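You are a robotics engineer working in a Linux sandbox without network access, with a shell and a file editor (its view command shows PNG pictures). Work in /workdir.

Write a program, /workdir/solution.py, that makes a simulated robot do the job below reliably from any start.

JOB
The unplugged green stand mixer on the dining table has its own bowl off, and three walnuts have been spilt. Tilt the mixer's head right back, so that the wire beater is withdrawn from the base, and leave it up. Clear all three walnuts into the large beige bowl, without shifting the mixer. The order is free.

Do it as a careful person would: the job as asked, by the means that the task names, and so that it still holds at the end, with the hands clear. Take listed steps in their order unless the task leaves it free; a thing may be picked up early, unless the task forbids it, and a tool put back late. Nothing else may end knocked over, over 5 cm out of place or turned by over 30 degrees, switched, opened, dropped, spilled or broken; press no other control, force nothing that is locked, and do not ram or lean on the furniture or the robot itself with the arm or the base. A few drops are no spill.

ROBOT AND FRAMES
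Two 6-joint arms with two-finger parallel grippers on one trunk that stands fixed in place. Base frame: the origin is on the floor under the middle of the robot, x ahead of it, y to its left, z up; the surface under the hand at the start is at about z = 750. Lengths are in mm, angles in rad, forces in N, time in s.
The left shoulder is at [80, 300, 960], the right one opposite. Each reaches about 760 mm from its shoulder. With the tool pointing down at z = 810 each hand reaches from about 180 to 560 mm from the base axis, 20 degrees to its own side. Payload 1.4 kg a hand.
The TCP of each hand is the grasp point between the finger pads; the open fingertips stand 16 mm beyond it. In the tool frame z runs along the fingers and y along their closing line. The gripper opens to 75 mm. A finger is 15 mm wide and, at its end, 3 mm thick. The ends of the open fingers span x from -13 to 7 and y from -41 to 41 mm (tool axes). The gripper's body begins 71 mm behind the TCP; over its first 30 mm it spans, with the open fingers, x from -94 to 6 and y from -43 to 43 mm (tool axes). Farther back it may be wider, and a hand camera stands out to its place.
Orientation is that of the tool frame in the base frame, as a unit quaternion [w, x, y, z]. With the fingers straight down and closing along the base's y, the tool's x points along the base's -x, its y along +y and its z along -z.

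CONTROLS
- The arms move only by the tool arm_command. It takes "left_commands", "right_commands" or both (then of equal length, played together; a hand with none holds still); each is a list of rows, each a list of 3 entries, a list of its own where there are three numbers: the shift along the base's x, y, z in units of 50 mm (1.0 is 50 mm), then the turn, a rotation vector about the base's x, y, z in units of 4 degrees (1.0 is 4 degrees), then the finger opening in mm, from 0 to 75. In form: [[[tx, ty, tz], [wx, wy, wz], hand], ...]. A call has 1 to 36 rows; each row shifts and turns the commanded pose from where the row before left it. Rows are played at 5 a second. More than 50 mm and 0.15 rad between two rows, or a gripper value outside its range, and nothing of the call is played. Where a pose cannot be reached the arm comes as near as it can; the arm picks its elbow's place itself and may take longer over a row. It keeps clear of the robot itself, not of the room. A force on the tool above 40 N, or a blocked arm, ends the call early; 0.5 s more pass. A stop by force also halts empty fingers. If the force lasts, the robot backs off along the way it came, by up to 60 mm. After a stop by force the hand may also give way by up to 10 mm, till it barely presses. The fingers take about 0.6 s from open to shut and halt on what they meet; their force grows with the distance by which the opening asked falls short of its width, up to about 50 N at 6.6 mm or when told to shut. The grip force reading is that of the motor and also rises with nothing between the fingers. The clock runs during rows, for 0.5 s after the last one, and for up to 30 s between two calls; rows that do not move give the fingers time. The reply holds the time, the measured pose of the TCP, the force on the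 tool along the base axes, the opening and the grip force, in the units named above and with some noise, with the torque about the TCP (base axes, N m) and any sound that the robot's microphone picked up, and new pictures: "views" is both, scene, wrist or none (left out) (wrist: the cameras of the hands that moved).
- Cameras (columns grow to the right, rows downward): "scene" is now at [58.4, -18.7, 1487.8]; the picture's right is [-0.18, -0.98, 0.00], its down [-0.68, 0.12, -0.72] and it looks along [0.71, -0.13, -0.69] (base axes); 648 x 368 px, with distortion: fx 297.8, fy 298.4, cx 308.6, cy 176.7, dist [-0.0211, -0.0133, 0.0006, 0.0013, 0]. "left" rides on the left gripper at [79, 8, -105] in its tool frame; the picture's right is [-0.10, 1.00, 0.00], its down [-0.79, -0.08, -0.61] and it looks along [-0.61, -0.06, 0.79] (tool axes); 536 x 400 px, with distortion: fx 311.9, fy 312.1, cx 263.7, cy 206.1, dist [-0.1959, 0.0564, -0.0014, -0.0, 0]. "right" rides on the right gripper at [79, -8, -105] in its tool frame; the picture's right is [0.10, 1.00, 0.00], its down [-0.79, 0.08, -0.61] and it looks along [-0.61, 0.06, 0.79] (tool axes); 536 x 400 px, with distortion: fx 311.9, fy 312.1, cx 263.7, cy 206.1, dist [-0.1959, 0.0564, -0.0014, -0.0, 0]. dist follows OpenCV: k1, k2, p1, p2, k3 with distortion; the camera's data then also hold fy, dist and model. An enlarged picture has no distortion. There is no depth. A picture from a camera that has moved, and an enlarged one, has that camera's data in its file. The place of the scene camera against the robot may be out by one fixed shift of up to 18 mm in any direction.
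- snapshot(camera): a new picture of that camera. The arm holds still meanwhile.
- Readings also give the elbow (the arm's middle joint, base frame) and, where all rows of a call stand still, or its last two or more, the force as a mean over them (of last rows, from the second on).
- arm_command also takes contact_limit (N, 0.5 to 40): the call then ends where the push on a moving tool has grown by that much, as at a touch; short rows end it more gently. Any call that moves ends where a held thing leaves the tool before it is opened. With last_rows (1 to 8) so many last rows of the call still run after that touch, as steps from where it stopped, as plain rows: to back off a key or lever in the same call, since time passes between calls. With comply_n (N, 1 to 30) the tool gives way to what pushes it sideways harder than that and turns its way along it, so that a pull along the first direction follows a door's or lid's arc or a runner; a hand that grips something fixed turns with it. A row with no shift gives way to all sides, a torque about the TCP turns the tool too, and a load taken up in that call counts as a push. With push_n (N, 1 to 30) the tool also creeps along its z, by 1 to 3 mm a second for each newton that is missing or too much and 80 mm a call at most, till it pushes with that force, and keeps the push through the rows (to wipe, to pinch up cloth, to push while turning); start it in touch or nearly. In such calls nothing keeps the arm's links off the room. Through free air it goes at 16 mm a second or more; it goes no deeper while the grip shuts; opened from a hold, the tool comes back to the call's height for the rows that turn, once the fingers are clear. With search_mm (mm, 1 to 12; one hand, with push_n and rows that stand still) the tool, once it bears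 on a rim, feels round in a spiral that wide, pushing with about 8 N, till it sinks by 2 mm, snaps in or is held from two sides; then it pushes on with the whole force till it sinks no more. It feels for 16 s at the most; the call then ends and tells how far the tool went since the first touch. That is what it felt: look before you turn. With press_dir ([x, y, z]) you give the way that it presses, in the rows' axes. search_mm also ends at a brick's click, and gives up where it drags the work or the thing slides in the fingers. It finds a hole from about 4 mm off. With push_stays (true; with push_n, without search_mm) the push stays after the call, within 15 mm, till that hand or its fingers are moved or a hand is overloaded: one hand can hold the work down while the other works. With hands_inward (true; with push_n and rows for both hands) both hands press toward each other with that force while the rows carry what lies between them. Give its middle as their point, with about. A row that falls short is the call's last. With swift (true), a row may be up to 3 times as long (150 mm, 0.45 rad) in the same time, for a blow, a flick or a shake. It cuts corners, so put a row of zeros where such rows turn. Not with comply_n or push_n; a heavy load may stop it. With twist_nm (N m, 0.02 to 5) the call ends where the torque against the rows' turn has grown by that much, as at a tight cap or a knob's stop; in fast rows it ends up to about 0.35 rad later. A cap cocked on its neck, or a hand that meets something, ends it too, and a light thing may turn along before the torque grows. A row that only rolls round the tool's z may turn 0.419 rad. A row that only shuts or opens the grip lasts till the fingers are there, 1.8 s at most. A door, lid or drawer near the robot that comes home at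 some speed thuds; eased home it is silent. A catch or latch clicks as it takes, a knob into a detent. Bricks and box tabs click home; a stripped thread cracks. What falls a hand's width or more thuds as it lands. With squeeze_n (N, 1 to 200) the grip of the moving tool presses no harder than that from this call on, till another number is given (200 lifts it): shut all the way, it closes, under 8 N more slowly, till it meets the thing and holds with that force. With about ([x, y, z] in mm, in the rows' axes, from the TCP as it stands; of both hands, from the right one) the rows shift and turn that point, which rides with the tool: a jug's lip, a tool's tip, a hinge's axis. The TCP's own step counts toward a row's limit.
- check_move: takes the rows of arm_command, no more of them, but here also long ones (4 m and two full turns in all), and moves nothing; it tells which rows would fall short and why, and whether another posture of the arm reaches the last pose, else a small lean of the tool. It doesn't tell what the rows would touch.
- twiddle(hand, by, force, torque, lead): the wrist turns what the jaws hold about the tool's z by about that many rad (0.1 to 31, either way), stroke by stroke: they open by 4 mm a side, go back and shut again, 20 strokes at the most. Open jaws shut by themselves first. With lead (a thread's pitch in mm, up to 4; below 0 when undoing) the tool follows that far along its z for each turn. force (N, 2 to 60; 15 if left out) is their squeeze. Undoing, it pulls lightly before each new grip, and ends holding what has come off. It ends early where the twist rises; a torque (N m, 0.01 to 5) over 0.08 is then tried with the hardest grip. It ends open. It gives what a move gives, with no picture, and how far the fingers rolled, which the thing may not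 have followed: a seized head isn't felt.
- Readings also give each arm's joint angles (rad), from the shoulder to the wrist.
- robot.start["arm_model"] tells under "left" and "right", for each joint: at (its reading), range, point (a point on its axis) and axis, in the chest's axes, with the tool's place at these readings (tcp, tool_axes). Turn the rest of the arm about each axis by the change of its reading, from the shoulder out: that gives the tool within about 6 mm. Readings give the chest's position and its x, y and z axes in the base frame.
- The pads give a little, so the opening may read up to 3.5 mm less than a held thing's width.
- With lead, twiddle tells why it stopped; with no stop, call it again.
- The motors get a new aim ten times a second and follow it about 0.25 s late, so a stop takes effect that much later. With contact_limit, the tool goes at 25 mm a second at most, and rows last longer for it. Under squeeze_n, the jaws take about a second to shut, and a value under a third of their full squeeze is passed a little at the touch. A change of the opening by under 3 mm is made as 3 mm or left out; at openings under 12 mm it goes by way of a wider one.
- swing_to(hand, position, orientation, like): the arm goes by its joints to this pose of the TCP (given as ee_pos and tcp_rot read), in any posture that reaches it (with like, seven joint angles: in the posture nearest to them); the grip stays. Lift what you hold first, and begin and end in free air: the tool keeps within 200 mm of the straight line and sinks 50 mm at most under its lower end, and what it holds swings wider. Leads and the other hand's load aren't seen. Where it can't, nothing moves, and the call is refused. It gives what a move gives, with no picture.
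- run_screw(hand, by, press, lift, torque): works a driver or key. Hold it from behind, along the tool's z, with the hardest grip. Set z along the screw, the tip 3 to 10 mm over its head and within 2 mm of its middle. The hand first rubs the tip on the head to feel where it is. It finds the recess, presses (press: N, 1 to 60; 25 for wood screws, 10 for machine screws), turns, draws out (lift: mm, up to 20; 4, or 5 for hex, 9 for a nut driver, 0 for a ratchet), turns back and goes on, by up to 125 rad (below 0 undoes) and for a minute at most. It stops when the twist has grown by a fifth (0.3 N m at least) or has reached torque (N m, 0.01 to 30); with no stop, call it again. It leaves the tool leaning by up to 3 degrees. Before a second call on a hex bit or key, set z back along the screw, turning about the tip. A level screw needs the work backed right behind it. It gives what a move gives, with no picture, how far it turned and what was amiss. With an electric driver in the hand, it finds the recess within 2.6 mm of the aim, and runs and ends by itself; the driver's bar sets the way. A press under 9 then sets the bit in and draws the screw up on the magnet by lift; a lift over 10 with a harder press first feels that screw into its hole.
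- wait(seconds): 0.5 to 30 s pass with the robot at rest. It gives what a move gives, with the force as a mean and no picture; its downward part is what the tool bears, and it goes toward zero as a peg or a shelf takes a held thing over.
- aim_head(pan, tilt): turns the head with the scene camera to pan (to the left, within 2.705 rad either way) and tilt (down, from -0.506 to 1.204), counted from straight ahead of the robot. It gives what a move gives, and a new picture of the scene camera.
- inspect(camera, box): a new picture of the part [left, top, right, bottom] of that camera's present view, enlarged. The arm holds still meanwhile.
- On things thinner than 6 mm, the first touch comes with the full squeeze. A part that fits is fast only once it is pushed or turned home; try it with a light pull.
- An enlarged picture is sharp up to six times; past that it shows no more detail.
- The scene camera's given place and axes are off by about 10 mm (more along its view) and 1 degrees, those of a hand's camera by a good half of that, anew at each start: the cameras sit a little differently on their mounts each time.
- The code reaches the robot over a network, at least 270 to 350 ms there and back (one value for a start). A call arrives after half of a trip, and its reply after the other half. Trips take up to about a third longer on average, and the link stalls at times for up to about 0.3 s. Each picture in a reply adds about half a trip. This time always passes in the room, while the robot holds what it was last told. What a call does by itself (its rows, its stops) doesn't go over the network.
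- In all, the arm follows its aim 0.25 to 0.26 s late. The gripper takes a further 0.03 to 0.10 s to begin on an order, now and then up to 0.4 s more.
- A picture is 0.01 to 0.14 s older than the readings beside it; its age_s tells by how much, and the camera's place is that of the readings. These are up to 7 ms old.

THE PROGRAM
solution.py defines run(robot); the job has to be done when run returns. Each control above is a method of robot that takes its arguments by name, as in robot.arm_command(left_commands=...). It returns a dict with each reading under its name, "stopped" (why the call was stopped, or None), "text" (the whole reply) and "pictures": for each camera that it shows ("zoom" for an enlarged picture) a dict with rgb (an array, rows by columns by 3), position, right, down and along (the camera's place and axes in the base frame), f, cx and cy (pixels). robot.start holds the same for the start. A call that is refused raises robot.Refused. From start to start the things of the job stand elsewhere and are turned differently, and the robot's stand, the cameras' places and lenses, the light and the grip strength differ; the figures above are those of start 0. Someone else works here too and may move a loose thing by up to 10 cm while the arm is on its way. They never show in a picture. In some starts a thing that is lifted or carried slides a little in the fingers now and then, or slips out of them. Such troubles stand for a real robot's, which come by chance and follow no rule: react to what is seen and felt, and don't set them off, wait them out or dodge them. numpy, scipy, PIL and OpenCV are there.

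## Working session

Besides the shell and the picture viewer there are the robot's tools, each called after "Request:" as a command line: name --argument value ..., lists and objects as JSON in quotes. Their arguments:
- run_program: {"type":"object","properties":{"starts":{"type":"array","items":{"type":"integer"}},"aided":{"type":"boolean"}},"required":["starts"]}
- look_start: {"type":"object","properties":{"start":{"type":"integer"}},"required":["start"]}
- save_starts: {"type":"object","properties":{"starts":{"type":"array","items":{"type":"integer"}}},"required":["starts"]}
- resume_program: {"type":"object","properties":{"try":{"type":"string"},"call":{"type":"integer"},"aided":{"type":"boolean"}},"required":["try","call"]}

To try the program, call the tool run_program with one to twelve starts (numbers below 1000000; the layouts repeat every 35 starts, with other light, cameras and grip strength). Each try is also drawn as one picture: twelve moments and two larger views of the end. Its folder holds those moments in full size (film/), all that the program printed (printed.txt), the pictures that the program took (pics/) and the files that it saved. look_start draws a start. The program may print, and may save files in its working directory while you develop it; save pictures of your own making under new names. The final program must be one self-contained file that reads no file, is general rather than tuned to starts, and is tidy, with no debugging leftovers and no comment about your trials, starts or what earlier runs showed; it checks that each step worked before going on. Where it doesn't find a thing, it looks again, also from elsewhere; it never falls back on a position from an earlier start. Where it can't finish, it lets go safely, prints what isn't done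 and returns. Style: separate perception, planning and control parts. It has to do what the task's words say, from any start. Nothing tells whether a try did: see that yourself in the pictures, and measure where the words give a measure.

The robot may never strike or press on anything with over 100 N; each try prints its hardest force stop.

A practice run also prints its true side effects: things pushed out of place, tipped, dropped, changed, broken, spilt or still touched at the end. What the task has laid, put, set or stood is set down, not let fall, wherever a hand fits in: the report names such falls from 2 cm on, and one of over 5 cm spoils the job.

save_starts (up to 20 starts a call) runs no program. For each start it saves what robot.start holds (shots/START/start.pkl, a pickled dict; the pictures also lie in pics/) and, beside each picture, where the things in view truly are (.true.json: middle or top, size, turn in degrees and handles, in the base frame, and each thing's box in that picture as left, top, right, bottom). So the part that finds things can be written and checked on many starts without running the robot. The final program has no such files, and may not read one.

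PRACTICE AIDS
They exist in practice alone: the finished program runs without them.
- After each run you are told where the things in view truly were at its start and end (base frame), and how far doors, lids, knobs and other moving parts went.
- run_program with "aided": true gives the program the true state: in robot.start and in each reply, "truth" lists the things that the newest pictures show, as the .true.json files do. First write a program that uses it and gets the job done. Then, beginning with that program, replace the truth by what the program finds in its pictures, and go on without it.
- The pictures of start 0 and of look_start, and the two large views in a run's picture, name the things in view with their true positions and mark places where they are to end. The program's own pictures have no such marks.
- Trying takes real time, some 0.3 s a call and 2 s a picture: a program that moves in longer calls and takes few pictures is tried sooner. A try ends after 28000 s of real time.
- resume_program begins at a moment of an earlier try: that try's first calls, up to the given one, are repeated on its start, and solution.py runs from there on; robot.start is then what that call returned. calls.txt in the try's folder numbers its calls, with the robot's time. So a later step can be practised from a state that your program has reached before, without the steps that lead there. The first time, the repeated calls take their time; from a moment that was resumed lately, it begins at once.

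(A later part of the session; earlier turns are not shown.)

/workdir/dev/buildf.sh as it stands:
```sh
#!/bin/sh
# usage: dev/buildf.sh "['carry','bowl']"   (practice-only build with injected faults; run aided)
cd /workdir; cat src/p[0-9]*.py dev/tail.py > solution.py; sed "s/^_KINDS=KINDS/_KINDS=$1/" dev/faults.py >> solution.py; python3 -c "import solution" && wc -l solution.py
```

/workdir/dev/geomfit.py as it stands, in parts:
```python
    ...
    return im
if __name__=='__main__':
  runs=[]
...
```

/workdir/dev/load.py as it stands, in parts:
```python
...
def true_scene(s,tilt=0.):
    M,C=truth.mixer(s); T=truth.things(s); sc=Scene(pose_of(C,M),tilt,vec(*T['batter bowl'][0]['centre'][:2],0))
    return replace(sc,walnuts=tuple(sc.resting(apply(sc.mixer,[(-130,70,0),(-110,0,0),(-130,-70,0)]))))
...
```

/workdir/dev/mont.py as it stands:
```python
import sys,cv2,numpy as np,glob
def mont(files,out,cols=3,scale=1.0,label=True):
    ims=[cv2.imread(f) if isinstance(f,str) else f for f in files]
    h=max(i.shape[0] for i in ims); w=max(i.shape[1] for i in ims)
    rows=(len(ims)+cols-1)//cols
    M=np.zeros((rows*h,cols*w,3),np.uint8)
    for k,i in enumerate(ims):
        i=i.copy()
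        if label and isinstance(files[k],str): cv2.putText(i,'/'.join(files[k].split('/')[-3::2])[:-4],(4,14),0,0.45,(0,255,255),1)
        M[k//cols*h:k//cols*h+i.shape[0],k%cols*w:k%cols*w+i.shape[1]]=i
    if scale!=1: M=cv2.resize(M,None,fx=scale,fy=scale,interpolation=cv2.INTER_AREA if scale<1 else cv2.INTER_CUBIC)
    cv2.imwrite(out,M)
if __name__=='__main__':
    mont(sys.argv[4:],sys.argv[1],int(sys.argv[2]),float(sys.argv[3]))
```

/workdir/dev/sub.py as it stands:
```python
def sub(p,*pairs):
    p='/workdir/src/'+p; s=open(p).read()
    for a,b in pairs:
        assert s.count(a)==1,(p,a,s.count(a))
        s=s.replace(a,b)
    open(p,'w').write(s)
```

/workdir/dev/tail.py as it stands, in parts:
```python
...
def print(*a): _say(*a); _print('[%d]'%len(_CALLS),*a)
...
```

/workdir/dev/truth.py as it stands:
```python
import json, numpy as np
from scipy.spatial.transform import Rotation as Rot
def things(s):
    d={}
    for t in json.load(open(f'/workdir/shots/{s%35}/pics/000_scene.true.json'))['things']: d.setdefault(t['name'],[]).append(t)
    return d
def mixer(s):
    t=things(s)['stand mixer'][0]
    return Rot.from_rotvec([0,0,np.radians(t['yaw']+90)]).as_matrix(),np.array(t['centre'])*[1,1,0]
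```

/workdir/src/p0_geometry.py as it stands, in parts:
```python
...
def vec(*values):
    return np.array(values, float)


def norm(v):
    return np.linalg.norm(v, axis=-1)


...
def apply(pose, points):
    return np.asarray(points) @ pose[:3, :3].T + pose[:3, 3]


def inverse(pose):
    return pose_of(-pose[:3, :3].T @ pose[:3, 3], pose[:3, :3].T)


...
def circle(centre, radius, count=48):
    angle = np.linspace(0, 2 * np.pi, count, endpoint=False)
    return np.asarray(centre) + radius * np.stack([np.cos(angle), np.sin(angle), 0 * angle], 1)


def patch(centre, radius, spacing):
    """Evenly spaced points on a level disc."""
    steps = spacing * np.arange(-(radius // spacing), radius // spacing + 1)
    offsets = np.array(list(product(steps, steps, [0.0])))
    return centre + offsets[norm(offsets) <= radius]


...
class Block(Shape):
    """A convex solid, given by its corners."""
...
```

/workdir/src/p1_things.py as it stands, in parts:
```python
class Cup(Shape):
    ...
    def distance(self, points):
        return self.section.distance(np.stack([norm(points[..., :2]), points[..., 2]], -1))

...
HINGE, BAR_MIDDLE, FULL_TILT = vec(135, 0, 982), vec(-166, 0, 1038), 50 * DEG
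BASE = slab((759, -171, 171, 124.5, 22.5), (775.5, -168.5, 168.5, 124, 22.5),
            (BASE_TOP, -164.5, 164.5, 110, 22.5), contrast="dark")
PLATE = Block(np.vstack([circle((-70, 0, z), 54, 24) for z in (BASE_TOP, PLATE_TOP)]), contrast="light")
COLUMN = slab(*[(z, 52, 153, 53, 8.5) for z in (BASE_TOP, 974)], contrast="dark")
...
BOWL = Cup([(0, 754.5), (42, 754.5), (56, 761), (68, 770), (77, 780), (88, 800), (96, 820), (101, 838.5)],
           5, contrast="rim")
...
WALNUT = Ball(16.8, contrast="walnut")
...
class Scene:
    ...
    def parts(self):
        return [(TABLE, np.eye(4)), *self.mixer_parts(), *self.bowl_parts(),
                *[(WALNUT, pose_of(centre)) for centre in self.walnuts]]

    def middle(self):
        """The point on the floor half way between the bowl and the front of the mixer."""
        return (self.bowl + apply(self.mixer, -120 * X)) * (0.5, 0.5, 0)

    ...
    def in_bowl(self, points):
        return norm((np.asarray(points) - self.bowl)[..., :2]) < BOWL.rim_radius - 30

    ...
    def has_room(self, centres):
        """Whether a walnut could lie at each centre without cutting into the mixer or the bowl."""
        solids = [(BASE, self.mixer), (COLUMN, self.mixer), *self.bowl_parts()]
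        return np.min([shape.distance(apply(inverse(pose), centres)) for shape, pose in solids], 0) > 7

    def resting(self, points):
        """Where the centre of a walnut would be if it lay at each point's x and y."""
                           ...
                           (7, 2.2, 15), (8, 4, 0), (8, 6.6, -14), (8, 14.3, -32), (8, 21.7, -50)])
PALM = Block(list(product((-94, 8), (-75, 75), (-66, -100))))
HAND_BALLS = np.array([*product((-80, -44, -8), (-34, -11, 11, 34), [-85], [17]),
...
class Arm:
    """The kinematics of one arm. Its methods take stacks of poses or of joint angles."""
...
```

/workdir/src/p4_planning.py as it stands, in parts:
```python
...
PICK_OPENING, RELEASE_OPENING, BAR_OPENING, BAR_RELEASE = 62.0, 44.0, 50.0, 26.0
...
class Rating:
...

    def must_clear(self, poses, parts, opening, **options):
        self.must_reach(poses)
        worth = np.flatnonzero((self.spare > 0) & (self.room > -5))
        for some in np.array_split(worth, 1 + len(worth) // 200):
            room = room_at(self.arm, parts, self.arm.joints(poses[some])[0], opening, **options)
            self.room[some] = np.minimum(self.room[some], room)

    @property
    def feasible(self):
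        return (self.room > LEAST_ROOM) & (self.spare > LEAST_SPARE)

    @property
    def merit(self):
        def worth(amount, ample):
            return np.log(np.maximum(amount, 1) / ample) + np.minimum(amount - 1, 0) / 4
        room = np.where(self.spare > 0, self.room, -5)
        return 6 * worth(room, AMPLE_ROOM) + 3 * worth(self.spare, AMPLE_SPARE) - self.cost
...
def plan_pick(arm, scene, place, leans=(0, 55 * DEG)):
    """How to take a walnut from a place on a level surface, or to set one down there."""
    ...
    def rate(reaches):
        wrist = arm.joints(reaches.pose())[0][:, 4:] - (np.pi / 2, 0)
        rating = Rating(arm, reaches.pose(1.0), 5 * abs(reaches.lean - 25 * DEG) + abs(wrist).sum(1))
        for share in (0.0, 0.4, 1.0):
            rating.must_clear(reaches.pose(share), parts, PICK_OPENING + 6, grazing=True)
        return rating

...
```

Request:
run_program --starts '[0,1,2,6,9,29]' --aided true

```text
start 0: the program ran to its end; ended at 421 s after 186 calls; force stops 0; side effects: walnut was dropped, not set down; walnut was let fall 11 cm into its place; picture: runs/017_start0/film.png
truly, at the start (base frame, mm): stand mixer head middle [731.0, -150.0, 1036.0], turned to -0.0 degrees (shut 0.0, open 50.0); walnut middle [590.0, -220.0, 800.0], turned 0.0 degrees; batter bowl middle [575.0, 162.0, 796.0], turned 28.0 degrees; walnut middle [590.0, -80.0, 800.0], turned 0.0 degrees; walnut middle [610.0, -150.0, 806.0], turned 0.0 degrees; stand mixer beater middle [650.0, -150.0, 881.0], turned to 0.0 degrees (shut 0.0, open 180.0); stand mixer middle [720.0, -150.0, 862.0], turned -90.0 degrees
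truly, at the end (base frame, mm): stand mixer head middle [816.0, -150.0, 1112.0], turned to 49.9 degrees (shut 0.0, open 50.0); walnut middle [545.0, 159.0, 771.0], turned -52.0 degrees; batter bowl middle [575.0, 162.0, 796.0], turned 28.0 degrees; walnut middle [587.0, 186.0, 773.0], turned -8.0 degrees; walnut middle [586.0, 131.0, 773.0], turned 131.0 degrees
truly, parts that move: stand mixer head turns from 0 (shut) to 50 (open) degrees: -0 at the start, -0 to 50 on the way, 49.9 at the end; stand mixer beater turns from 0 (shut) to 180 (open) degrees: 0 at the start, 0 to 0.1 on the way, 0.1 at the end; stand mixer speed dial turns from 0 (shut) to 120 (open) degrees: 0 at the start, 0 to 0 on the way, 0 at the end
[0] FAULT carry 0 0.64
[82] DROP at [518.8  80.5 902.1]
[84] Setback: injected slip.
[186] Done: the head is right back and the walnuts are in the bowl.
[186] time 418.8 cpu 86

start 1: the program ran to its end; ended at 331 s after 140 calls; force stops 0; side effects: walnut was dropped, not set down; walnut was let fall 8 cm into its place; picture: runs/017_start1/film.png
truly, at the start (base frame, mm): stand mixer head middle [681.0, -100.0, 1036.0], turned to -0.0 degrees (shut 0.0, open 50.0); walnut middle [540.0, -170.0, 800.0], turned 0.0 degrees; batter bowl middle [552.0, 191.0, 796.0], turned -163.0 degrees; walnut middle [540.0, -30.0, 800.0], turned 0.0 degrees; walnut middle [560.0, -100.0, 806.0], turned 0.0 degrees; stand mixer beater middle [600.0, -100.0, 881.0], turned to 0.0 degrees (shut 0.0, open 180.0); stand mixer middle [670.0, -100.0, 862.0], turned -90.0 degrees
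truly, at the end (base frame, mm): stand mixer head middle [766.0, -100.0, 1112.0], turned to 49.9 degrees (shut 0.0, open 50.0); walnut middle [514.0, 193.0, 771.0], turned 34.0 degrees; batter bowl middle [552.0, 191.0, 796.0], turned -163.0 degrees; walnut middle [549.0, 230.0, 771.0], turned -10.0 degrees; walnut middle [548.0, 196.0, 773.0], turned -1.0 degrees
truly, parts that move: stand mixer head turns from 0 (shut) to 50 (open) degrees: -0 at the start, -0 to 50 on the way, 49.9 at the end; stand mixer beater turns from 0 (shut) to 180 (open) degrees: 0 at the start, 0 to 0.1 on the way, 0.1 at the end; stand mixer speed dial turns from 0 (shut) to 120 (open) degrees: 0 at the start, 0 to 0 on the way, 0 at the end
[0] FAULT carry 1 0.5
[81] DROP at [518.  192.4 855. ]
[83] Setback: injected slip.
[140] Done: the head is right back and the walnuts are in the bowl.
[140] time 328.1 cpu 76

start 2: the program ran to its end; ended at 442 s after 176 calls; force stops 0; side effects: none; picture: runs/017_start2/film.png
truly, at the start (base frame, mm): stand mixer head middle [681.0, 0.0, 1036.0], turned to -0.0 degrees (shut 0.0, open 50.0); walnut middle [540.0, -70.0, 800.0], turned 0.0 degrees; batter bowl middle [473.0, 280.0, 796.0], turned -17.0 degrees; walnut middle [540.0, 70.0, 800.0], turned 0.0 degrees; walnut middle [560.0, 0.0, 806.0], turned 0.0 degrees; stand mixer beater middle [600.0, 0.0, 881.0], turned to 0.0 degrees (shut 0.0, open 180.0); stand mixer middle [670.0, 0.0, 862.0], turned -90.0 degrees
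truly, at the end (base frame, mm): stand mixer head middle [766.0, 0.0, 1112.0], turned to 49.9 degrees (shut 0.0, open 50.0); walnut middle [468.0, 314.0, 773.0], turned -57.0 degrees; batter bowl middle [473.0, 280.0, 796.0], turned -17.0 degrees; walnut middle [447.0, 277.0, 771.0], turned 43.0 degrees; walnut middle [480.0, 282.0, 774.0], turned 42.0 degrees
truly, parts that move: stand mixer head turns from 0 (shut) to 50 (open) degrees: -0 at the start, -0 to 50 on the way, 49.9 at the end; stand mixer beater turns from 0 (shut) to 180 (open) degrees: 0 at the start, 0 to 0.1 on the way, 0.1 at the end; stand mixer speed dial turns from 0 (shut) to 120 (open) degrees: 0 at the start, 0 to 0 on the way, 0 at the end
[0] FAULT carry 0 0.19
[88] DROP at [509.6 105.4 868.3]
[90] Setback: injected slip.
[120] Setback: the hand's camera does not find the walnut where it was.
[176] Done: the head is right back and the walnuts are in the bowl.
[176] time 439.1 cpu 114

start 6: the program ran to its end; ended at 545 s after 224 calls; force stops 0; side effects: walnut was dropped, not set down; walnut was let fall 14 cm into its place; picture: runs/017_start6/film.png
truly, at the start (base frame, mm): stand mixer head middle [729.0, 22.0, 1036.0], turned to -0.0 degrees (shut 0.0, open 50.0); walnut middle [679.0, -127.0, 800.0], turned 45.0 degrees; batter bowl middle [399.0, 123.0, 796.0], turned -162.0 degrees; walnut middle [580.0, -28.0, 800.0], turned 45.0 degrees; walnut middle [643.0, -64.0, 806.0], turned 45.0 degrees; stand mixer beater middle [672.0, -35.0, 881.0], turned to 0.0 degrees (shut 0.0, open 180.0); stand mixer plug middle [792.0, 255.0, 771.0], turned 45.0 degrees; stand mixer middle [721.0, 14.0, 862.0], turned -45.0 degrees
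truly, at the end (base frame, mm): stand mixer head middle [789.0, 82.0, 1111.0], turned to 49.6 degrees (shut 0.0, open 50.0); walnut middle [400.0, -20.0, 765.0], turned -160.0 degrees; batter bowl middle [399.0, 123.0, 796.0], turned -162.0 degrees; walnut middle [371.0, 113.0, 771.0], turned 45.0 degrees; walnut middle [418.0, 97.0, 771.0], turned 113.0 degrees; iron teapot middle [117.0, 705.0, 953.0], turned 135.0 degrees; black box lid middle [114.0, 764.0, 870.0], turned -45.0 degrees; black wooden box middle [114.0, 764.0, 806.0], turned -45.0 degrees
truly, parts that move: stand mixer head turns from 0 (shut) to 50 (open) degrees: -0 at the start, -0 to 50 on the way, 49.6 at the end; stand mixer beater turns from 0 (shut) to 180 (open) degrees: 0 at the start, 0 to 0.1 on the way, 0.1 at the end; stand mixer speed dial turns from 0 (shut) to 120 (open) degrees: 0 at the start, 0 to 0 on the way, 0 at the end
[0] FAULT carry 0 0.64
[85] DROP at [440.3   5.5 915.1]
[87] Setback: injected slip.
[146] Setback: the hand's camera does not find the walnut where it was.
[157] Setback: the hand's camera does not find the walnut where it was.
[168] Setback: the hand's camera does not find the walnut where it was.
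[224] Not done: 1 of the walnuts not seen in the bowl.
[224] time 545.1 cpu 127

start 9: the program ran to its end; ended at 329 s after 130 calls; force stops 0; side effects: walnut was dropped, not set down; walnut was let fall 7 cm into its place; picture: runs/017_start9/film.png
truly, at the start (base frame, mm): stand mixer head middle [693.0, -13.0, 1036.0], turned to -0.0 degrees (shut 0.0, open 50.0); walnut middle [643.0, -163.0, 800.0], turned 45.0 degrees; batter bowl middle [354.0, 60.0, 796.0], turned 9.0 degrees; walnut middle [544.0, -64.0, 800.0], turned 45.0 degrees; walnut middle [608.0, -99.0, 806.0], turned 45.0 degrees; stand mixer beater middle [636.0, -71.0, 881.0], turned to 0.0 degrees (shut 0.0, open 180.0); stand mixer plug middle [757.0, 219.0, 771.0], turned 45.0 degrees; stand mixer middle [686.0, -21.0, 862.0], turned -45.0 degrees
truly, at the end (base frame, mm): stand mixer head middle [754.0, 47.0, 1112.0], turned to 49.9 degrees (shut 0.0, open 50.0); walnut middle [334.0, 41.0, 771.0], turned 103.0 degrees; batter bowl middle [354.0, 60.0, 796.0], turned 9.0 degrees; walnut middle [366.0, 53.0, 773.0], turned 50.0 degrees; walnut middle [343.0, 77.0, 773.0], turned 110.0 degrees; black box lid middle [78.0, 729.0, 870.0], turned -45.0 degrees; black wooden box middle [78.0, 729.0, 806.0], turned -45.0 degrees
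truly, parts that move: stand mixer head turns from 0 (shut) to 50 (open) degrees: -0 at the start, -0 to 50 on the way, 49.9 at the end; stand mixer beater turns from 0 (shut) to 180 (open) degrees: 0 at the start, 0 to 0.1 on the way, 0.1 at the end
[0] FAULT carry 1 0.46
[75] DROP at [330.4  46.3 866. ]
[77] Setback: injected slip.
[130] Done: the head is right back and the walnuts are in the bowl.
[130] time 325.7 cpu 81

start 29: the program ran to its end; ended at 301 s after 128 calls; force stops 0; side effects: walnut was let fall 3 cm into its place; picture: runs/017_start29/film.png
truly, at the start (base frame, mm): stand mixer head middle [623.0, -128.0, 1036.0], turned to -0.0 degrees (shut 0.0, open 50.0); walnut middle [474.0, -78.0, 800.0], turned -45.0 degrees; batter bowl middle [697.0, 178.0, 796.0], turned 29.0 degrees; walnut middle [573.0, 21.0, 800.0], turned -45.0 degrees; walnut middle [537.0, -42.0, 806.0], turned -45.0 degrees; stand mixer speed dial middle [624.0, -232.0, 1038.0], turned to 0.0 degrees (shut 0.0, open 120.0); stand mixer beater middle [566.0, -71.0, 881.0], turned to 0.0 degrees (shut 0.0, open 180.0); stand mixer middle [615.0, -120.0, 862.0], turned -135.0 degrees; stand mixer cord middle [799.0, -273.0, 761.0]
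truly, at the end (base frame, mm): stand mixer head middle [683.0, -188.0, 1112.0], turned to 49.9 degrees (shut 0.0, open 50.0); walnut middle [720.0, 212.0, 772.0], turned -107.0 degrees; batter bowl middle [697.0, 178.0, 796.0], turned 29.0 degrees; walnut middle [681.0, 177.0, 771.0], turned 0.0 degrees; walnut middle [711.0, 139.0, 773.0], turned 26.0 degrees; stand mixer speed dial middle [667.0, -275.0, 1056.0], turned to 0.0 degrees (shut 0.0, open 120.0); stand mixer middle [615.0, -120.0, 862.0], turned -135.0 degrees
truly, parts that move: stand mixer head turns from 0 (shut) to 50 (open) degrees: -0 at the start, -0 to 50 on the way, 49.9 at the end; stand mixer speed dial turns from 0 (shut) to 120 (open) degrees: 0 at the start, 0 to 0 on the way, 0 at the end; stand mixer beater turns from 0 (shut) to 180 (open) degrees: 0 at the start, 0 to 0 on the way, 0 at the end
[0] FAULT carry 1 0.86
[73] DROP at [668.5 193.7 814.1]
[75] Setback: injected slip.
[128] Done: the head is right back and the walnuts are in the bowl.
[128] time 298.6 cpu 63
```

```bash
cd /workdir; grep -v "from .* push" runs/017_start6/log.txt | cut -c1-200 | sed -n '22,200p' | grep -v "fit_mixer\|find_bowl " | head -70; cat dev/showwal.py; cat dev/load.py
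```

```text
  [71] find_walnuts* [576. -29. 795.] e[-4. -1. -5.] (3)
  [73] find_walnuts* [580. -30. 793.] e[-0. -2. -7.] (3)
  [78] find_walnuts* [585. -33. 793.] e[ 5. -5. -7.] (3)
   [83] right open 0 width 32.9 force 16.0 tcp [581.6 -34.5 798.3]
  plan_drop_off right [389.7 102.8 781.9] [47. 23.  0.] merit -2.9 (4s)
DROP at [440.3   5.5 915.1]
Setback: injected slip.
  [91] find_walnuts  (3)
  [92] find_walnuts [ 681. -136.  800.] e[ 2. -9. -0.] [647. -72. 805.] e[ 3. -8. -1.] (3)
  plan_drop_off left [388.  121.9 781.2] [-21.   7.  -0.] merit -2.2 (4s)
  plan_drop_off right [385.7 112.1 781.8] [19. 26. -0.] merit -3.4 (4s)
  plan_clearing right [ 681.  -136.3  799.6] [19. 49.  0.] merit -2.2 (9s)
  [94] find_walnuts* [ 683. -123.  791.] e[ 4.  4. -9.] (3)
  [96] find_walnuts* [ 687. -126.  791.] e[ 8.  1. -9.] (3)
  [101] find_walnuts* [ 685. -131.  794.] e[ 6. -4. -6.] (3)
   [105] right open 0 width 32.6 force 16.0 tcp [ 677.9 -132.5  796.4]
  plan_drop_off right [385.7 112.1 781.8] [19. 26. -0.] merit -3.4 (3s)
  [108] find_bowl* [398.7 114.6  -4.2] tw [1.4 3.9] sup 0.97 err [-0. -8. -4.]
  [108] find_walnuts*  (3)
  plan_drop_off right [380.3 108.4 776.5] [19. 26. -0.] merit -3.3 (2s)
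   [111] right open 44 width 43.6 force 0.0 tcp [377.5 107.7 783. ]
  [116] find_walnuts [376. 109. 773.] e[ 5. -4.  2.] (3)
  [117] find_walnuts [647. -72. 805.] e[ 3. -8. -1.] (3)
  plan_drop_off left [409.9 120.9 782.8] [-5.  9.  0.] merit -2.7 (4s)
  plan_drop_off right [423.1 103.7 781.4] [ 73.  25. -14.] merit -5.1 (3s)
  plan_clearing right [646.9 -71.7 805. ] [21. 54.  0.] merit -2.6 (8s)
  [119] find_walnuts* [647. -60. 796.] e[  3.   4. -10.] (3)
  [121] find_walnuts* [651. -63. 796.] e[  7.   1. -10.] (3)
  [125] find_walnuts* [654. -67. 797.] e[10. -3. -9.] (3)
   [128] right open 0 width 32.4 force 14.8 tcp [648.5 -69.4 799.7]
  plan_drop_off right [423.1 103.7 781.4] [ 73.  25. -14.] merit -5.1 (3s)
  [131] find_bowl* [395.8 117.1  -3.6] tw [1.2 4.2] sup 0.95 err [-3. -6. -4.]
  [131] find_walnuts* [369. 109. 766.] e[-2. -4. -5.] (3)
  plan_drop_off right [416.4 102.4 776.7] [ 73.  25. -14.] merit -5.0 (2s)
   [134] right open 44 width 44.5 force 0.2 tcp [416.7 101.3 783.5]
  [139] find_walnuts [376. 109. 773.] e[ 5. -4.  2.] [423.  93. 773.] e[ 5. -4.  2.] (3)
  [140] find_walnuts  (3)
  [142] find_bowl* [397.4 125.1   0.9] tw [-0.8  1.7] sup 0.99 err [-2.  2.  1.]
  [142] find_walnuts* [372. 116. 763.] e[ 1.  3. -8.] [416.  98. 770.] e[-2.  1. -1.] (3)
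  [144] find_walnuts [404. -23. 764.] e[ 4. -3. -1.] [377. 109. 773.] e[ 6. -4.  2.] [422.  93. 775.] e[ 4. -4.  4.] (3)
  plan_drop_off left [401.6 148.9 781.3] [-71.   7.  26.] merit -3.5 (4s)
  plan_drop_off right [382.3 164.4 783.2] [64. 23. 92.] merit -7.7 (4s)
  plan_clearing left [404.4 -23.1 764.3] [-82.  11.   0.] merit -2.0 (9s)
  [146] find_walnuts*  (3)
Setback: the hand's camera does not find the walnut where it was.
  [150] find_walnuts [376. 109. 773.] e[ 5. -4.  2.] [422.  93. 773.] e[ 4. -4.  2.] (3)
  [151] find_walnuts  (3)
  [153] find_bowl* [397.9 125.1   1.1] tw [-0.7  1.8] sup 1.00 err [-1.  2.  1.]
  [153] find_walnuts* [373. 116. 762.] e[ 2.  3. -9.] [417.  97. 768.] e[-1.  0. -3.] (3)
  [155] find_walnuts [404. -23. 764.] e[ 4. -3. -1.] [377. 109. 773.] e[ 6. -4.  2.] [422.  93. 775.] e[ 4. -4.  4.] (3)
  plan_drop_off left [406.1 146.9 781.2] [-73.   4.  28.] merit -3.2 (4s)
  plan_drop_off right [416.  135.  782.1] [ 73.  19. -54.] merit -7.4 (4s)
  plan_clearing left [404.3 -23.1 764.3] [-101.    8.    0.] merit -3.2 (9s)
  [157] find_walnuts*  (3)
Setback: the hand's camera does not find the walnut where it was.
  [161] find_walnuts [377. 109. 773.] e[ 6. -4.  2.] [422.  93. 773.] e[ 4. -4.  2.] (3)
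  [162] find_walnuts  (3)
  [164] find_bowl* [397.7 124.8   1.3] tw [-0.7  1.8] sup 1.00 err [-1.  2.  1.]
  [164] find_walnuts* [373. 115. 763.] e[ 2.  2. -8.] [416.  97. 770.] e[-2.  0. -1.] (3)
  [166] find_walnuts [404. -23. 764.] e[ 4. -3. -1.] [377. 109. 773.] e[ 6. -4.  2.] [422.  93. 775.] e[ 4. -4.  4.] (3)
  plan_drop_off left [407.3 148.3 782.2] [-63.   5.  37.] merit -3.3 (4s)
  plan_drop_off right [377.7 161.8 785.1] [37. 25. 63.] merit -7.5 (4s)
  plan_clearing left [404.3 -23.1 764.3] [-68.   7.  -0.] merit -4.2 (9s)
  [168] find_walnuts*  (3)
Setback: the hand's camera does not find the walnut where it was.
  [172] find_walnuts [376. 109. 773.] e[ 5. -4.  2.] [422.  93. 773.] e[ 4. -4.  2.] (3)
  [173] find_walnuts  (3)
  [175] find_bowl* [397.7 124.8   0.5] tw [-0.6  1.6] sup 0.99 err [-1.  2.  0.]
  [175] find_walnuts* [373. 115. 763.] e[ 2.  2. -8.] [416.  97. 767.] e[-2. -0. -4.] (3)
  [177] find_walnuts [404. -23. 764.] e[ 4. -3. -1.] [377. 109. 772.] e[ 6. -4.  1.] [422.  93. 774.] e[ 4. -4.  3.] (3)
exec(open('/workdir/dev/load.py').read())
# usage: out run:call,call ...
ims=[]
for spec in sys.argv[2:]:
    run,calls=spec.split(':'); calls=list(map(int,calls.split(',')))
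    for n,c,a,k,r,t in entries('/workdir/runs/'+run,'find_walnuts',calls):
        v=a[0]; now=find_walnuts(*a,**k); im=v.rgb[:,:,::-1].copy()
        for w in now: im=draw(v,[(WALNUT,pose_of(w))],im)
        cv2.putText(im,f'{run}:{c}',(4,14),0,.5,(0,255,255),1)
        print(run,c,[ (w.round(0).tolist(), round(float(brownness(v,w[None])[0]),3)) for w in now])
        ims.append(im)
H=max(i.shape[0] for i in ims); W=max(i.shape[1] for i in ims)
ims=[np.pad(i,((0,H-i.shape[0]),(0,W-i.shape[1]),(0,0))) for i in ims]
cols=2 if len(ims)<5 else 3
while len(ims)%cols: ims.append(ims[0]*0)
cv2.imwrite(sys.argv[1],np.vstack([np.hstack(ims[i:i+cols]) for i in range(0,len(ims),cols)]))
import sys,glob,pickle,time; sys.path.insert(0,'/workdir/dev')
for f in sorted(glob.glob('/workdir/src/p[0-9]*.py')): exec(compile(open(f).read(),f,'exec'))
import truth
from mont import mont
np.set_printoptions(suppress=True,linewidth=200,precision=1)
def true_scene(s,tilt=0.):
    M,C=truth.mixer(s); T=truth.things(s); sc=Scene(pose_of(C,M),tilt,vec(*T['batter bowl'][0]['centre'][:2],0))
    return replace(sc,walnuts=tuple(sc.resting(apply(sc.mixer,[(-130,70,0),(-110,0,0),(-130,-70,0)]))))
def zyz(R):
    a=Rotation.from_matrix(R).as_euler('ZYZ',degrees=True); return np.round([a[0],180-a[1],a[2]])
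def unpack(x):
    if isinstance(x,tuple) and x and isinstance(x[0],str):
        if x[0]=='View':
            v=View(dict(rgb=cv2.imdecode(x[1],1),right=x[2][:3,0],down=x[2][:3,1],along=x[2][:3,2],position=x[2][:3,3],f=x[4][0],fy=x[4][1],cx=x[5][0],cy=x[5][1],dist=x[6])); v.pose=x[3]; return v
        if x[0]=='View2':
            v=globals()[x[7]](dict(rgb=cv2.imdecode(x[1],1),right=x[2][:3,0],down=x[2][:3,1],along=x[2][:3,2],position=x[2][:3,3],f=x[4][0],fy=x[4][1],cx=x[5][0],cy=x[5][1],dist=x[6]),covers=unpack(x[8]),pivot=x[9]); v.pose=x[3]; return v
        if x[0]=='Screen': return Screen(x[1],x[2])
        if x[0]=='Scene': return Scene(*x[1:])
        if x[0]=='Name': return globals()[x[1]]
        if x[0]=='Block': return Block(x[1])
    if isinstance(x,list): return [unpack(v) for v in x]
    if isinstance(x,dict): return {k:unpack(v) for k,v in x.items()}
    if isinstance(x,np.ndarray) and x.dtype==np.float32: return x.astype(float)
    return x
def entries(run,name=None,calls=None):
    L,C=pickle.load(open(run+'/log.pkl','rb'))
    for n,c,a,k,r,t in L:
        if (name is None or n==name) and (calls is None or c in calls): yield n,c,unpack(a),unpack(k),unpack(r),t
def draw(v,parts,im=None,label=''):
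    im=v.rgb[:,:,::-1].copy() if im is None else im
    if parts:
        o=Outline(v,parts)
        if len(o.part):
            off,cl=o.edges(3)
            for p,f,c in zip(o.pixels,off,cl): cv2.circle(im,tuple(int(a) for a in p*4),4,(0,255,0) if c>.04 and abs(f)<1.8 else (0,0,255),-1,shift=2)
    if label: cv2.putText(im,label,(4,14),0,.5,(0,255,255),1)
    return im
```

```bash
cd /workdir; grep -v "from .* push" runs/017_start2/log.txt | cut -c1-200 | sed -n '18,200p' | grep -v "fit_mixer\|find_bowl " | head -50; cat dev/walstat.py
```

```text
  [72] find_walnuts [572.  -3. 805.] e[12. -3. -1.] [553. -74. 800.] e[13. -4. -0.] [551.  66. 800.] e[11. -4. -0.] (3)
  plan_drop_off left [469.4 274.4 780.5] [-19.   8.  -6.] merit -2.2 (5s)
  plan_clearing left [551.3  66.1 799.7] [-25.  37.  -0.] merit -1.0 (9s)
  [74] find_walnuts* [541.  69. 799.] e[ 1. -1. -1.] (3)
  [76] find_walnuts* [542.  68. 798.] e[ 2. -2. -2.] (3)
  [81] find_walnuts* [544.  67. 799.] e[ 4. -3. -1.] (3)
   [86] left open 0 width 32.6 force 15.7 tcp [542.4  69.1 806. ]
  plan_drop_off left [469.4 274.4 780.5] [-19.   8.  -6.] merit -2.2 (4s)
DROP at [509.6 105.4 868.3]
Setback: injected slip.
  [94] find_walnuts  (3)
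  [95] find_walnuts [572.  -3. 805.] e[12. -3. -1.] [553. -74. 800.] e[13. -4. -0.] [461. 125. 764.] e[11. -5. -1.] (3)
  plan_drop_off left [468.1 268.9 780.4] [24.  8.  5.] merit -2.4 (5s)
  plan_clearing left [552.7 -73.7 799.6] [-25.  43.   0.] merit -2.0 (9s)
  [97] find_walnuts* [544. -70. 800.] e[ 4.  0. -0.] (3)
  [99] find_walnuts* [545. -72. 800.] e[ 5. -2. -0.] (3)
  [101] find_walnuts* [546. -73. 800.] e[ 6. -3. -0.] (3)
   [106] left open 0 width 32.8 force 16.9 tcp [542.9 -71.  802.8]
  plan_drop_off left [468.1 268.9 780.4] [24.  8.  5.] merit -2.4 (4s)
  [109] find_bowl* [473.3 282.8  -1.3] tw [0.3 1.2] sup 1.00 err [ 0.  3. -1.]
  [109] find_walnuts*  (3)
  plan_drop_off left [462.7 282.  779.2] [24.  8.  5.] merit -2.3 (2s)
   [112] left open 44 width 43.7 force 0.0 tcp [460.5 281.6 785.8]
  [117] find_walnuts [458. 271. 772.] e[ 9. -6.  1.] (3)
  [118] find_walnuts [572.  -3. 805.] e[12. -3. -1.] [461. 125. 764.] e[11. -5. -1.] (3)
  plan_drop_off left [494.2 278.2 779.4] [24. 10. -1.] merit -3.2 (5s)
  plan_clearing left [461.  125.2 764.4] [-91.  14.   0.] merit -2.4 (9s)
  [120] find_walnuts*  (3)
Setback: the hand's camera does not find the walnut where it was.
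  [124] find_walnuts [458. 271. 772.] e[ 9. -6.  1.] (3)
  [125] find_walnuts [572.  -3. 805.] e[12. -3. -1.] [461. 125. 764.] e[11. -5. -1.] (3)
  plan_drop_off left [493.8 277.7 778.2] [ 9.  9. -1.] merit -2.9 (4s)
  plan_clearing left [572.1  -3.3 805. ] [-31.  54.   0.] merit -2.6 (8s)
  [127] find_walnuts* [565.  -4. 803.] e[ 5. -4. -3.] (3)
  [129] find_walnuts* [563.  -4. 805.] e[ 3. -4. -1.] (3)
  [133] find_walnuts* [566.  -5. 803.] e[ 6. -5. -3.] (3)
   [138] left open 0 width 32.8 force 16.0 tcp [562.3  -1.9 806.4]
  plan_drop_off left [493.8 277.7 778.2] [ 9.  9. -1.] merit -2.9 (4s)
  [141] find_bowl* [473.9 278.2  -3.5] tw [2.1 0.4] sup 1.00 err [ 1. -2. -4.]
  [141] find_walnuts* [450. 276. 765.] e[ 1. -1. -6.] (3)
  plan_drop_off left [485.8 280.8 775.4] [ 9.  9. -1.] merit -2.9 (2s)
   [147] left open 44 width 43.8 force 0.1 tcp [484.  280.4 780.8]
  [152] find_walnuts [489. 278. 772.] e[ 9. -5. -2.] [458. 272. 772.] e[11. -5.  1.] (3)
  [153] find_walnuts [461. 125. 764.] e[11. -5. -1.] (3)
  plan_drop_off left [473.7 309.7 784.3] [-18.   0.  64.] merit -4.6 (4s)
  plan_clearing left [460.9 125.2 764.4] [66. 33.  0.] merit -3.0 (7s)
  [155] find_walnuts* [449. 130. 767.] e[-1.  0.  2.] (3)
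  [158] find_walnuts* [450. 132. 766.] e[0. 2. 1.] (3)
  [160] find_walnuts* [450. 132. 765.] e[0. 2. 0.] (3)
   [163] left open 0 width 32.8 force 16.4 tcp [450.4 127.7 770.6]
exec(open('/workdir/dev/load.py').read())
# replays the walnut searches of aided runs; lists misses and false finds
import collections
ims=[]; n=collections.Counter(); LK={True:[],False:[]}; E=[]
for run in sys.argv[1:]:
    off=None
    for name,c,a,k,r,t in entries(run):
        T=lambda nm:[np.array(x['centre']) for x in t or [] if x['name']==nm]
        if name=='find_bowl' and T('batter bowl'):
            if not isinstance(a[0],HandView): off=(r[0]-T('batter bowl')[0])*(1,1,0); sc=replace(a[1],bowl=r[0],walnuts=())
        if name!='find_walnuts': continue
        v,places=a[:2]; hand=isinstance(v,HandView); tr=[w+off*(not hand) for w in T('walnut')]; tol=20 if hand else 9
        if len(a)>2 and not hand: got=with_walnuts(sc,v,places).walnuts
        else: got=find_walnuts(*a,**k)
        cov=a[2] if len(a)>2 else []
        want=[w for w in tr if norm(places-w).min()<(9 if len(a)>2 else 3) and v.sees(w[None],cov)[0]]
        miss=[w for w in want if all(norm(w-g)>tol for g in got)]; false=[g for g in got if all(norm(w-g)>tol for w in tr)]
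        n['want',hand]+=len(want); n['miss',hand]+=len(miss); n['false',hand]+=len(false)
        LK[hand]+=[round(float(fit_walnut(v,g,cov)[1]),2) for g in got]
        if miss or false:
            print(run[-11:],c,'*'*hand,'miss',[w.round().tolist() for w in miss],'false',[w.round().tolist() for w in false])
            for w in miss+false:
                p=v.project(w).astype(int); im=v.rgb[:,:,::-1].copy()
                for g in got: im=draw(v,[(WALNUT,pose_of(g))],im)
                im=np.pad(im,((80,80),(80,80),(0,0)))[p[1]+10:p[1]+150,p[0]+10:p[0]+150]; im=cv2.resize(im,(200,200)); cv2.putText(im,f'{run[-11:]}:{c}',(2,12),0,.4,(0,255,255)); ims.append(im)
print(n,[sorted(l)[:8] for l in LK.values()])
if ims:
    while len(ims)%7: ims.append(ims[0]*0)
    cv2.imwrite('/tmp/m.png',np.vstack([np.hstack(ims[i:i+7]) for i in range(0,min(len(ims),28),7)]))
```

```bash
cd /workdir; python3 dev/showwal.py /tmp/a.png 017_start6:146,157,168 017_start2:120,155,160
```

```text
017_start6 146 []
017_start6 157 []
017_start6 168 []
017_start2 120 []
017_start2 155 [([449.0, 130.0, 767.0], 0.145)]
017_start2 160 [([450.0, 132.0, 765.0], 0.131)]
```

View /tmp/a.png

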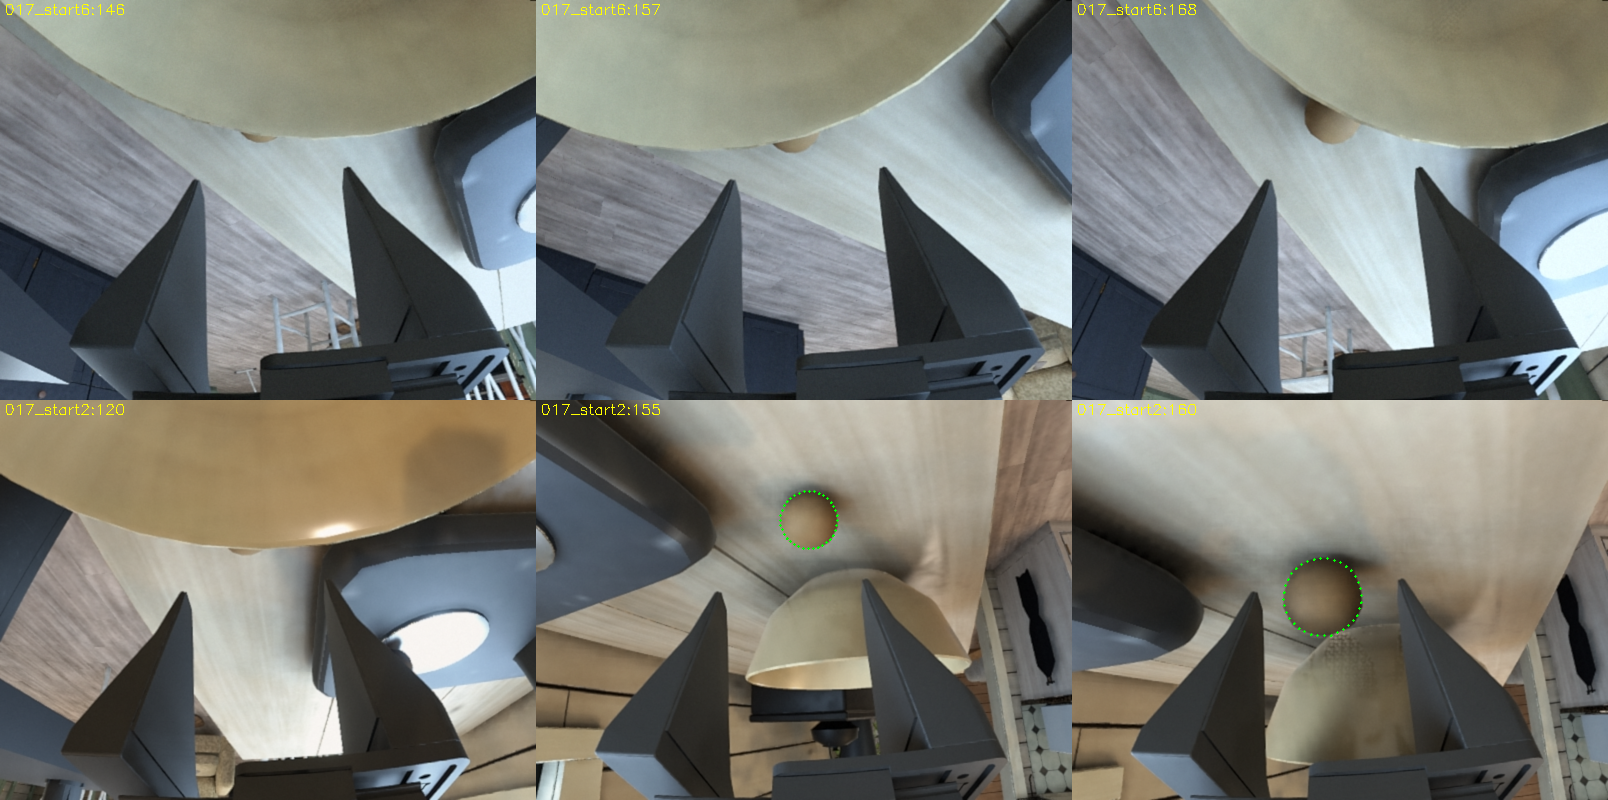

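```bash
cd /workdir; cat dev/sub.py; python3 - <<'EOF'
exec(open('dev/sub.py').read())
sub('src/p1_things.py',
('''PALM = Block(''','''HAND_CAMERA = vec(79, 0, -105)
PALM = Block('''))
sub('src/p4_planning.py',
('''    @property
    def feasible(self):''','''    def must_see(self, poses, walnut, parts):
        """The cone from the hand's camera to a walnut has to pass these parts."""
        shares = np.linspace(0.1, 0.8, 12)
        eyes = poses[:, :3, :3] @ HAND_CAMERA + poses[:, :3, 3]
        sight = walnut + (1 - shares[:, None]) * (eyes - walnut)[:, None]
        for shape, pose in parts:
            gap = shape.distance(apply(inverse(pose), sight)) - shares * WALNUT.radius
            self.room = np.minimum(self.room, gap.min(1))

    @property
    def feasible(self):'''),
('''            rating.must_clear(reaches.pose(share), parts, PICK_OPENING + 6, grazing=True)
''','''            rating.must_see(reaches.pose(share), place, [part for part in parts if part[0] in (BOWL, COLUMN)])
            rating.must_clear(reaches.pose(share), parts, PICK_OPENING + 6, grazing=True)
'''))
EOF
cat > dev/cover.py <<'EOF'
exec(open('/workdir/dev/load.py').read())
from multiprocessing import Pool
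import os
arms=[Arm('left'),Arm('right')]
def one(a):
    s,p=a; sc=replace(true_scene(s,FULL_TILT),walnuts=(p,))
    return [(lambda k: k.merit if k else np.nan)(plan_pick(arm,sc,p)) for arm in arms]
if __name__=='__main__':
    ims=[]
    for s in map(int,sys.argv[1:]):
        sc=true_scene(s,FULL_TILT); pts=sc.resting(patch(sc.middle(),330,30))
        pts=pts[sc.has_room(pts)&~sc.in_bowl(pts)]
        pts=pts[(np.min([norm((pts-w)[:,:2]) for w in sc.walnuts],0)<130)|(norm((pts-sc.bowl)[:,:2])<160)]
        pts=pts[[BOWL.distance(p-sc.bowl)>15 and (p[2]>770 or BASE.distance(apply(inverse(sc.mixer),p))>15) for p in pts]]
        with Pool(os.cpu_count()) as P: R=np.array(P.map(one,[(s,p) for p in pts]))
        im=np.full((520,520,3),255,np.uint8); mid=sc.middle()
        px=lambda p:(int(260-(p[1]-mid[1])*.72),int(260-(p[0]-mid[0])*.72))
        for sh in (BASE,COLUMN,PLATE): cv2.polylines(im,[cv2.convexHull(np.array([px(q) for q in apply(sc.mixer,sh.corners)]))],True,(0,0,0))
        cv2.circle(im,px(sc.bowl),int(103*.72),(0,120,200))
        for p,r in zip(pts,R):
            ok=np.isfinite(r); col=(0,160,0) if ok.all() else (255,120,0) if ok[0] else (0,200,220) if ok[1] else (0,0,255)
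            cv2.circle(im,px(p),8 if not ok.any() or np.nanmax(r)>-8 else 4,col,-1)
        cv2.putText(im,'%d: %.0f%%'%(s,100*np.isfinite(R).any(1).mean()),(4,16),0,.6,(0,0,0)); ims.append(im)
        print(s,len(pts),np.isfinite(R).any(1).mean(),flush=True)
    while len(ims)%3: ims.append(ims[0]*0)
    cv2.imwrite('/tmp/c.png',np.vstack([np.hstack(ims[i:i+3]) for i in range(0,len(ims),3)]))
EOF
nproc; time OMP_NUM_THREADS=1 OPENBLAS_NUM_THREADS=1 timeout 560 python3 dev/cover.py 0 1 2 6 9 29
```

```text
def sub(p,*pairs):
    p='/workdir/src/'+p; s=open(p).read()
    for a,b in pairs:
        assert s.count(a)==1,(p,a,s.count(a))
        s=s.replace(a,b)
    open(p,'w').write(s)
2
0 138 0.7971014492753623
1 137 0.7591240875912408
2 144 0.8958333333333334
6 145 0.8275862068965517
9 142 0.8661971830985915
29 128 0.6953125Traceback (most recent call last):
  File "<stdin>", line 2, in <module>
  File "<string>", line 2, in sub
FileNotFoundError: [Errno 2] No such file or directory: '/workdir/src/src/p1_things.py'

real	4m32.481s
user	8m34.131s
sys	0m16.717s
```

```bash
cd /workdir; python3 - <<'EOF'
exec(open('dev/sub.py').read())
sub('p1_things.py',
('''PALM = Block(''','''HAND_CAMERA = vec(79, 0, -105)
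PALM = Block('''))
sub('p4_planning.py',
('''    @property
    def feasible(self):''','''    def must_see(self, poses, walnut, parts):
        """The cone from the hand's camera to a walnut has to pass these parts."""
        shares = np.linspace(0.1, 0.8, 12)
        eyes = poses[:, :3, :3] @ HAND_CAMERA + poses[:, :3, 3]
        sight = walnut + (1 - shares[:, None]) * (eyes - walnut)[:, None]
        for shape, pose in parts:
            gap = shape.distance(apply(inverse(pose), sight)) - shares * WALNUT.radius
            self.room = np.minimum(self.room, gap.min(1))

    @property
    def feasible(self):'''),
('''            rating.must_clear(reaches.pose(share), parts, PICK_OPENING + 6, grazing=True)
''','''            rating.must_see(reaches.pose(share), place, [part for part in parts if part[0] in (BOWL, COLUMN)])
            rating.must_clear(reaches.pose(share), parts, PICK_OPENING + 6, grazing=True)
'''))
EOF
grep -n must_see src/*
```

```text
src/p4_planning.py:61:    def must_see(self, poses, walnut, parts):
src/p4_planning.py:202:            rating.must_see(reaches.pose(share), place, [part for part in parts if part[0] in (BOWL, COLUMN)])
```

View /tmp/c.png

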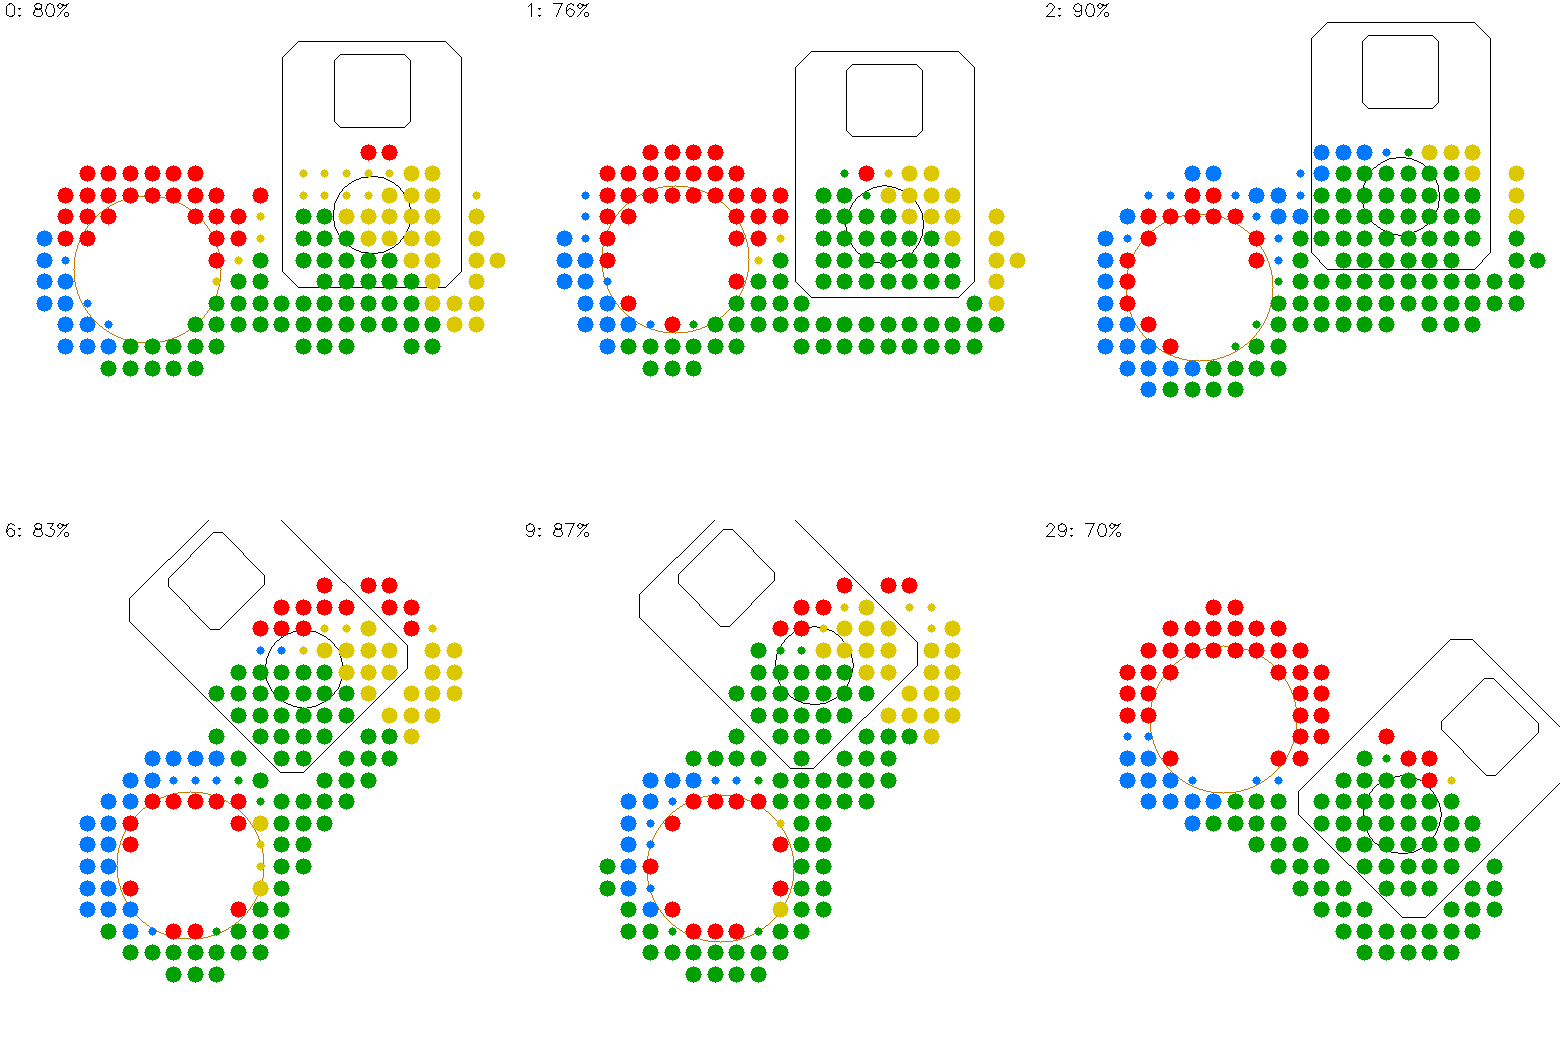

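```bash
cd /workdir; dev/buildf.sh "['carry']"
```

```text
1732 solution.py
```

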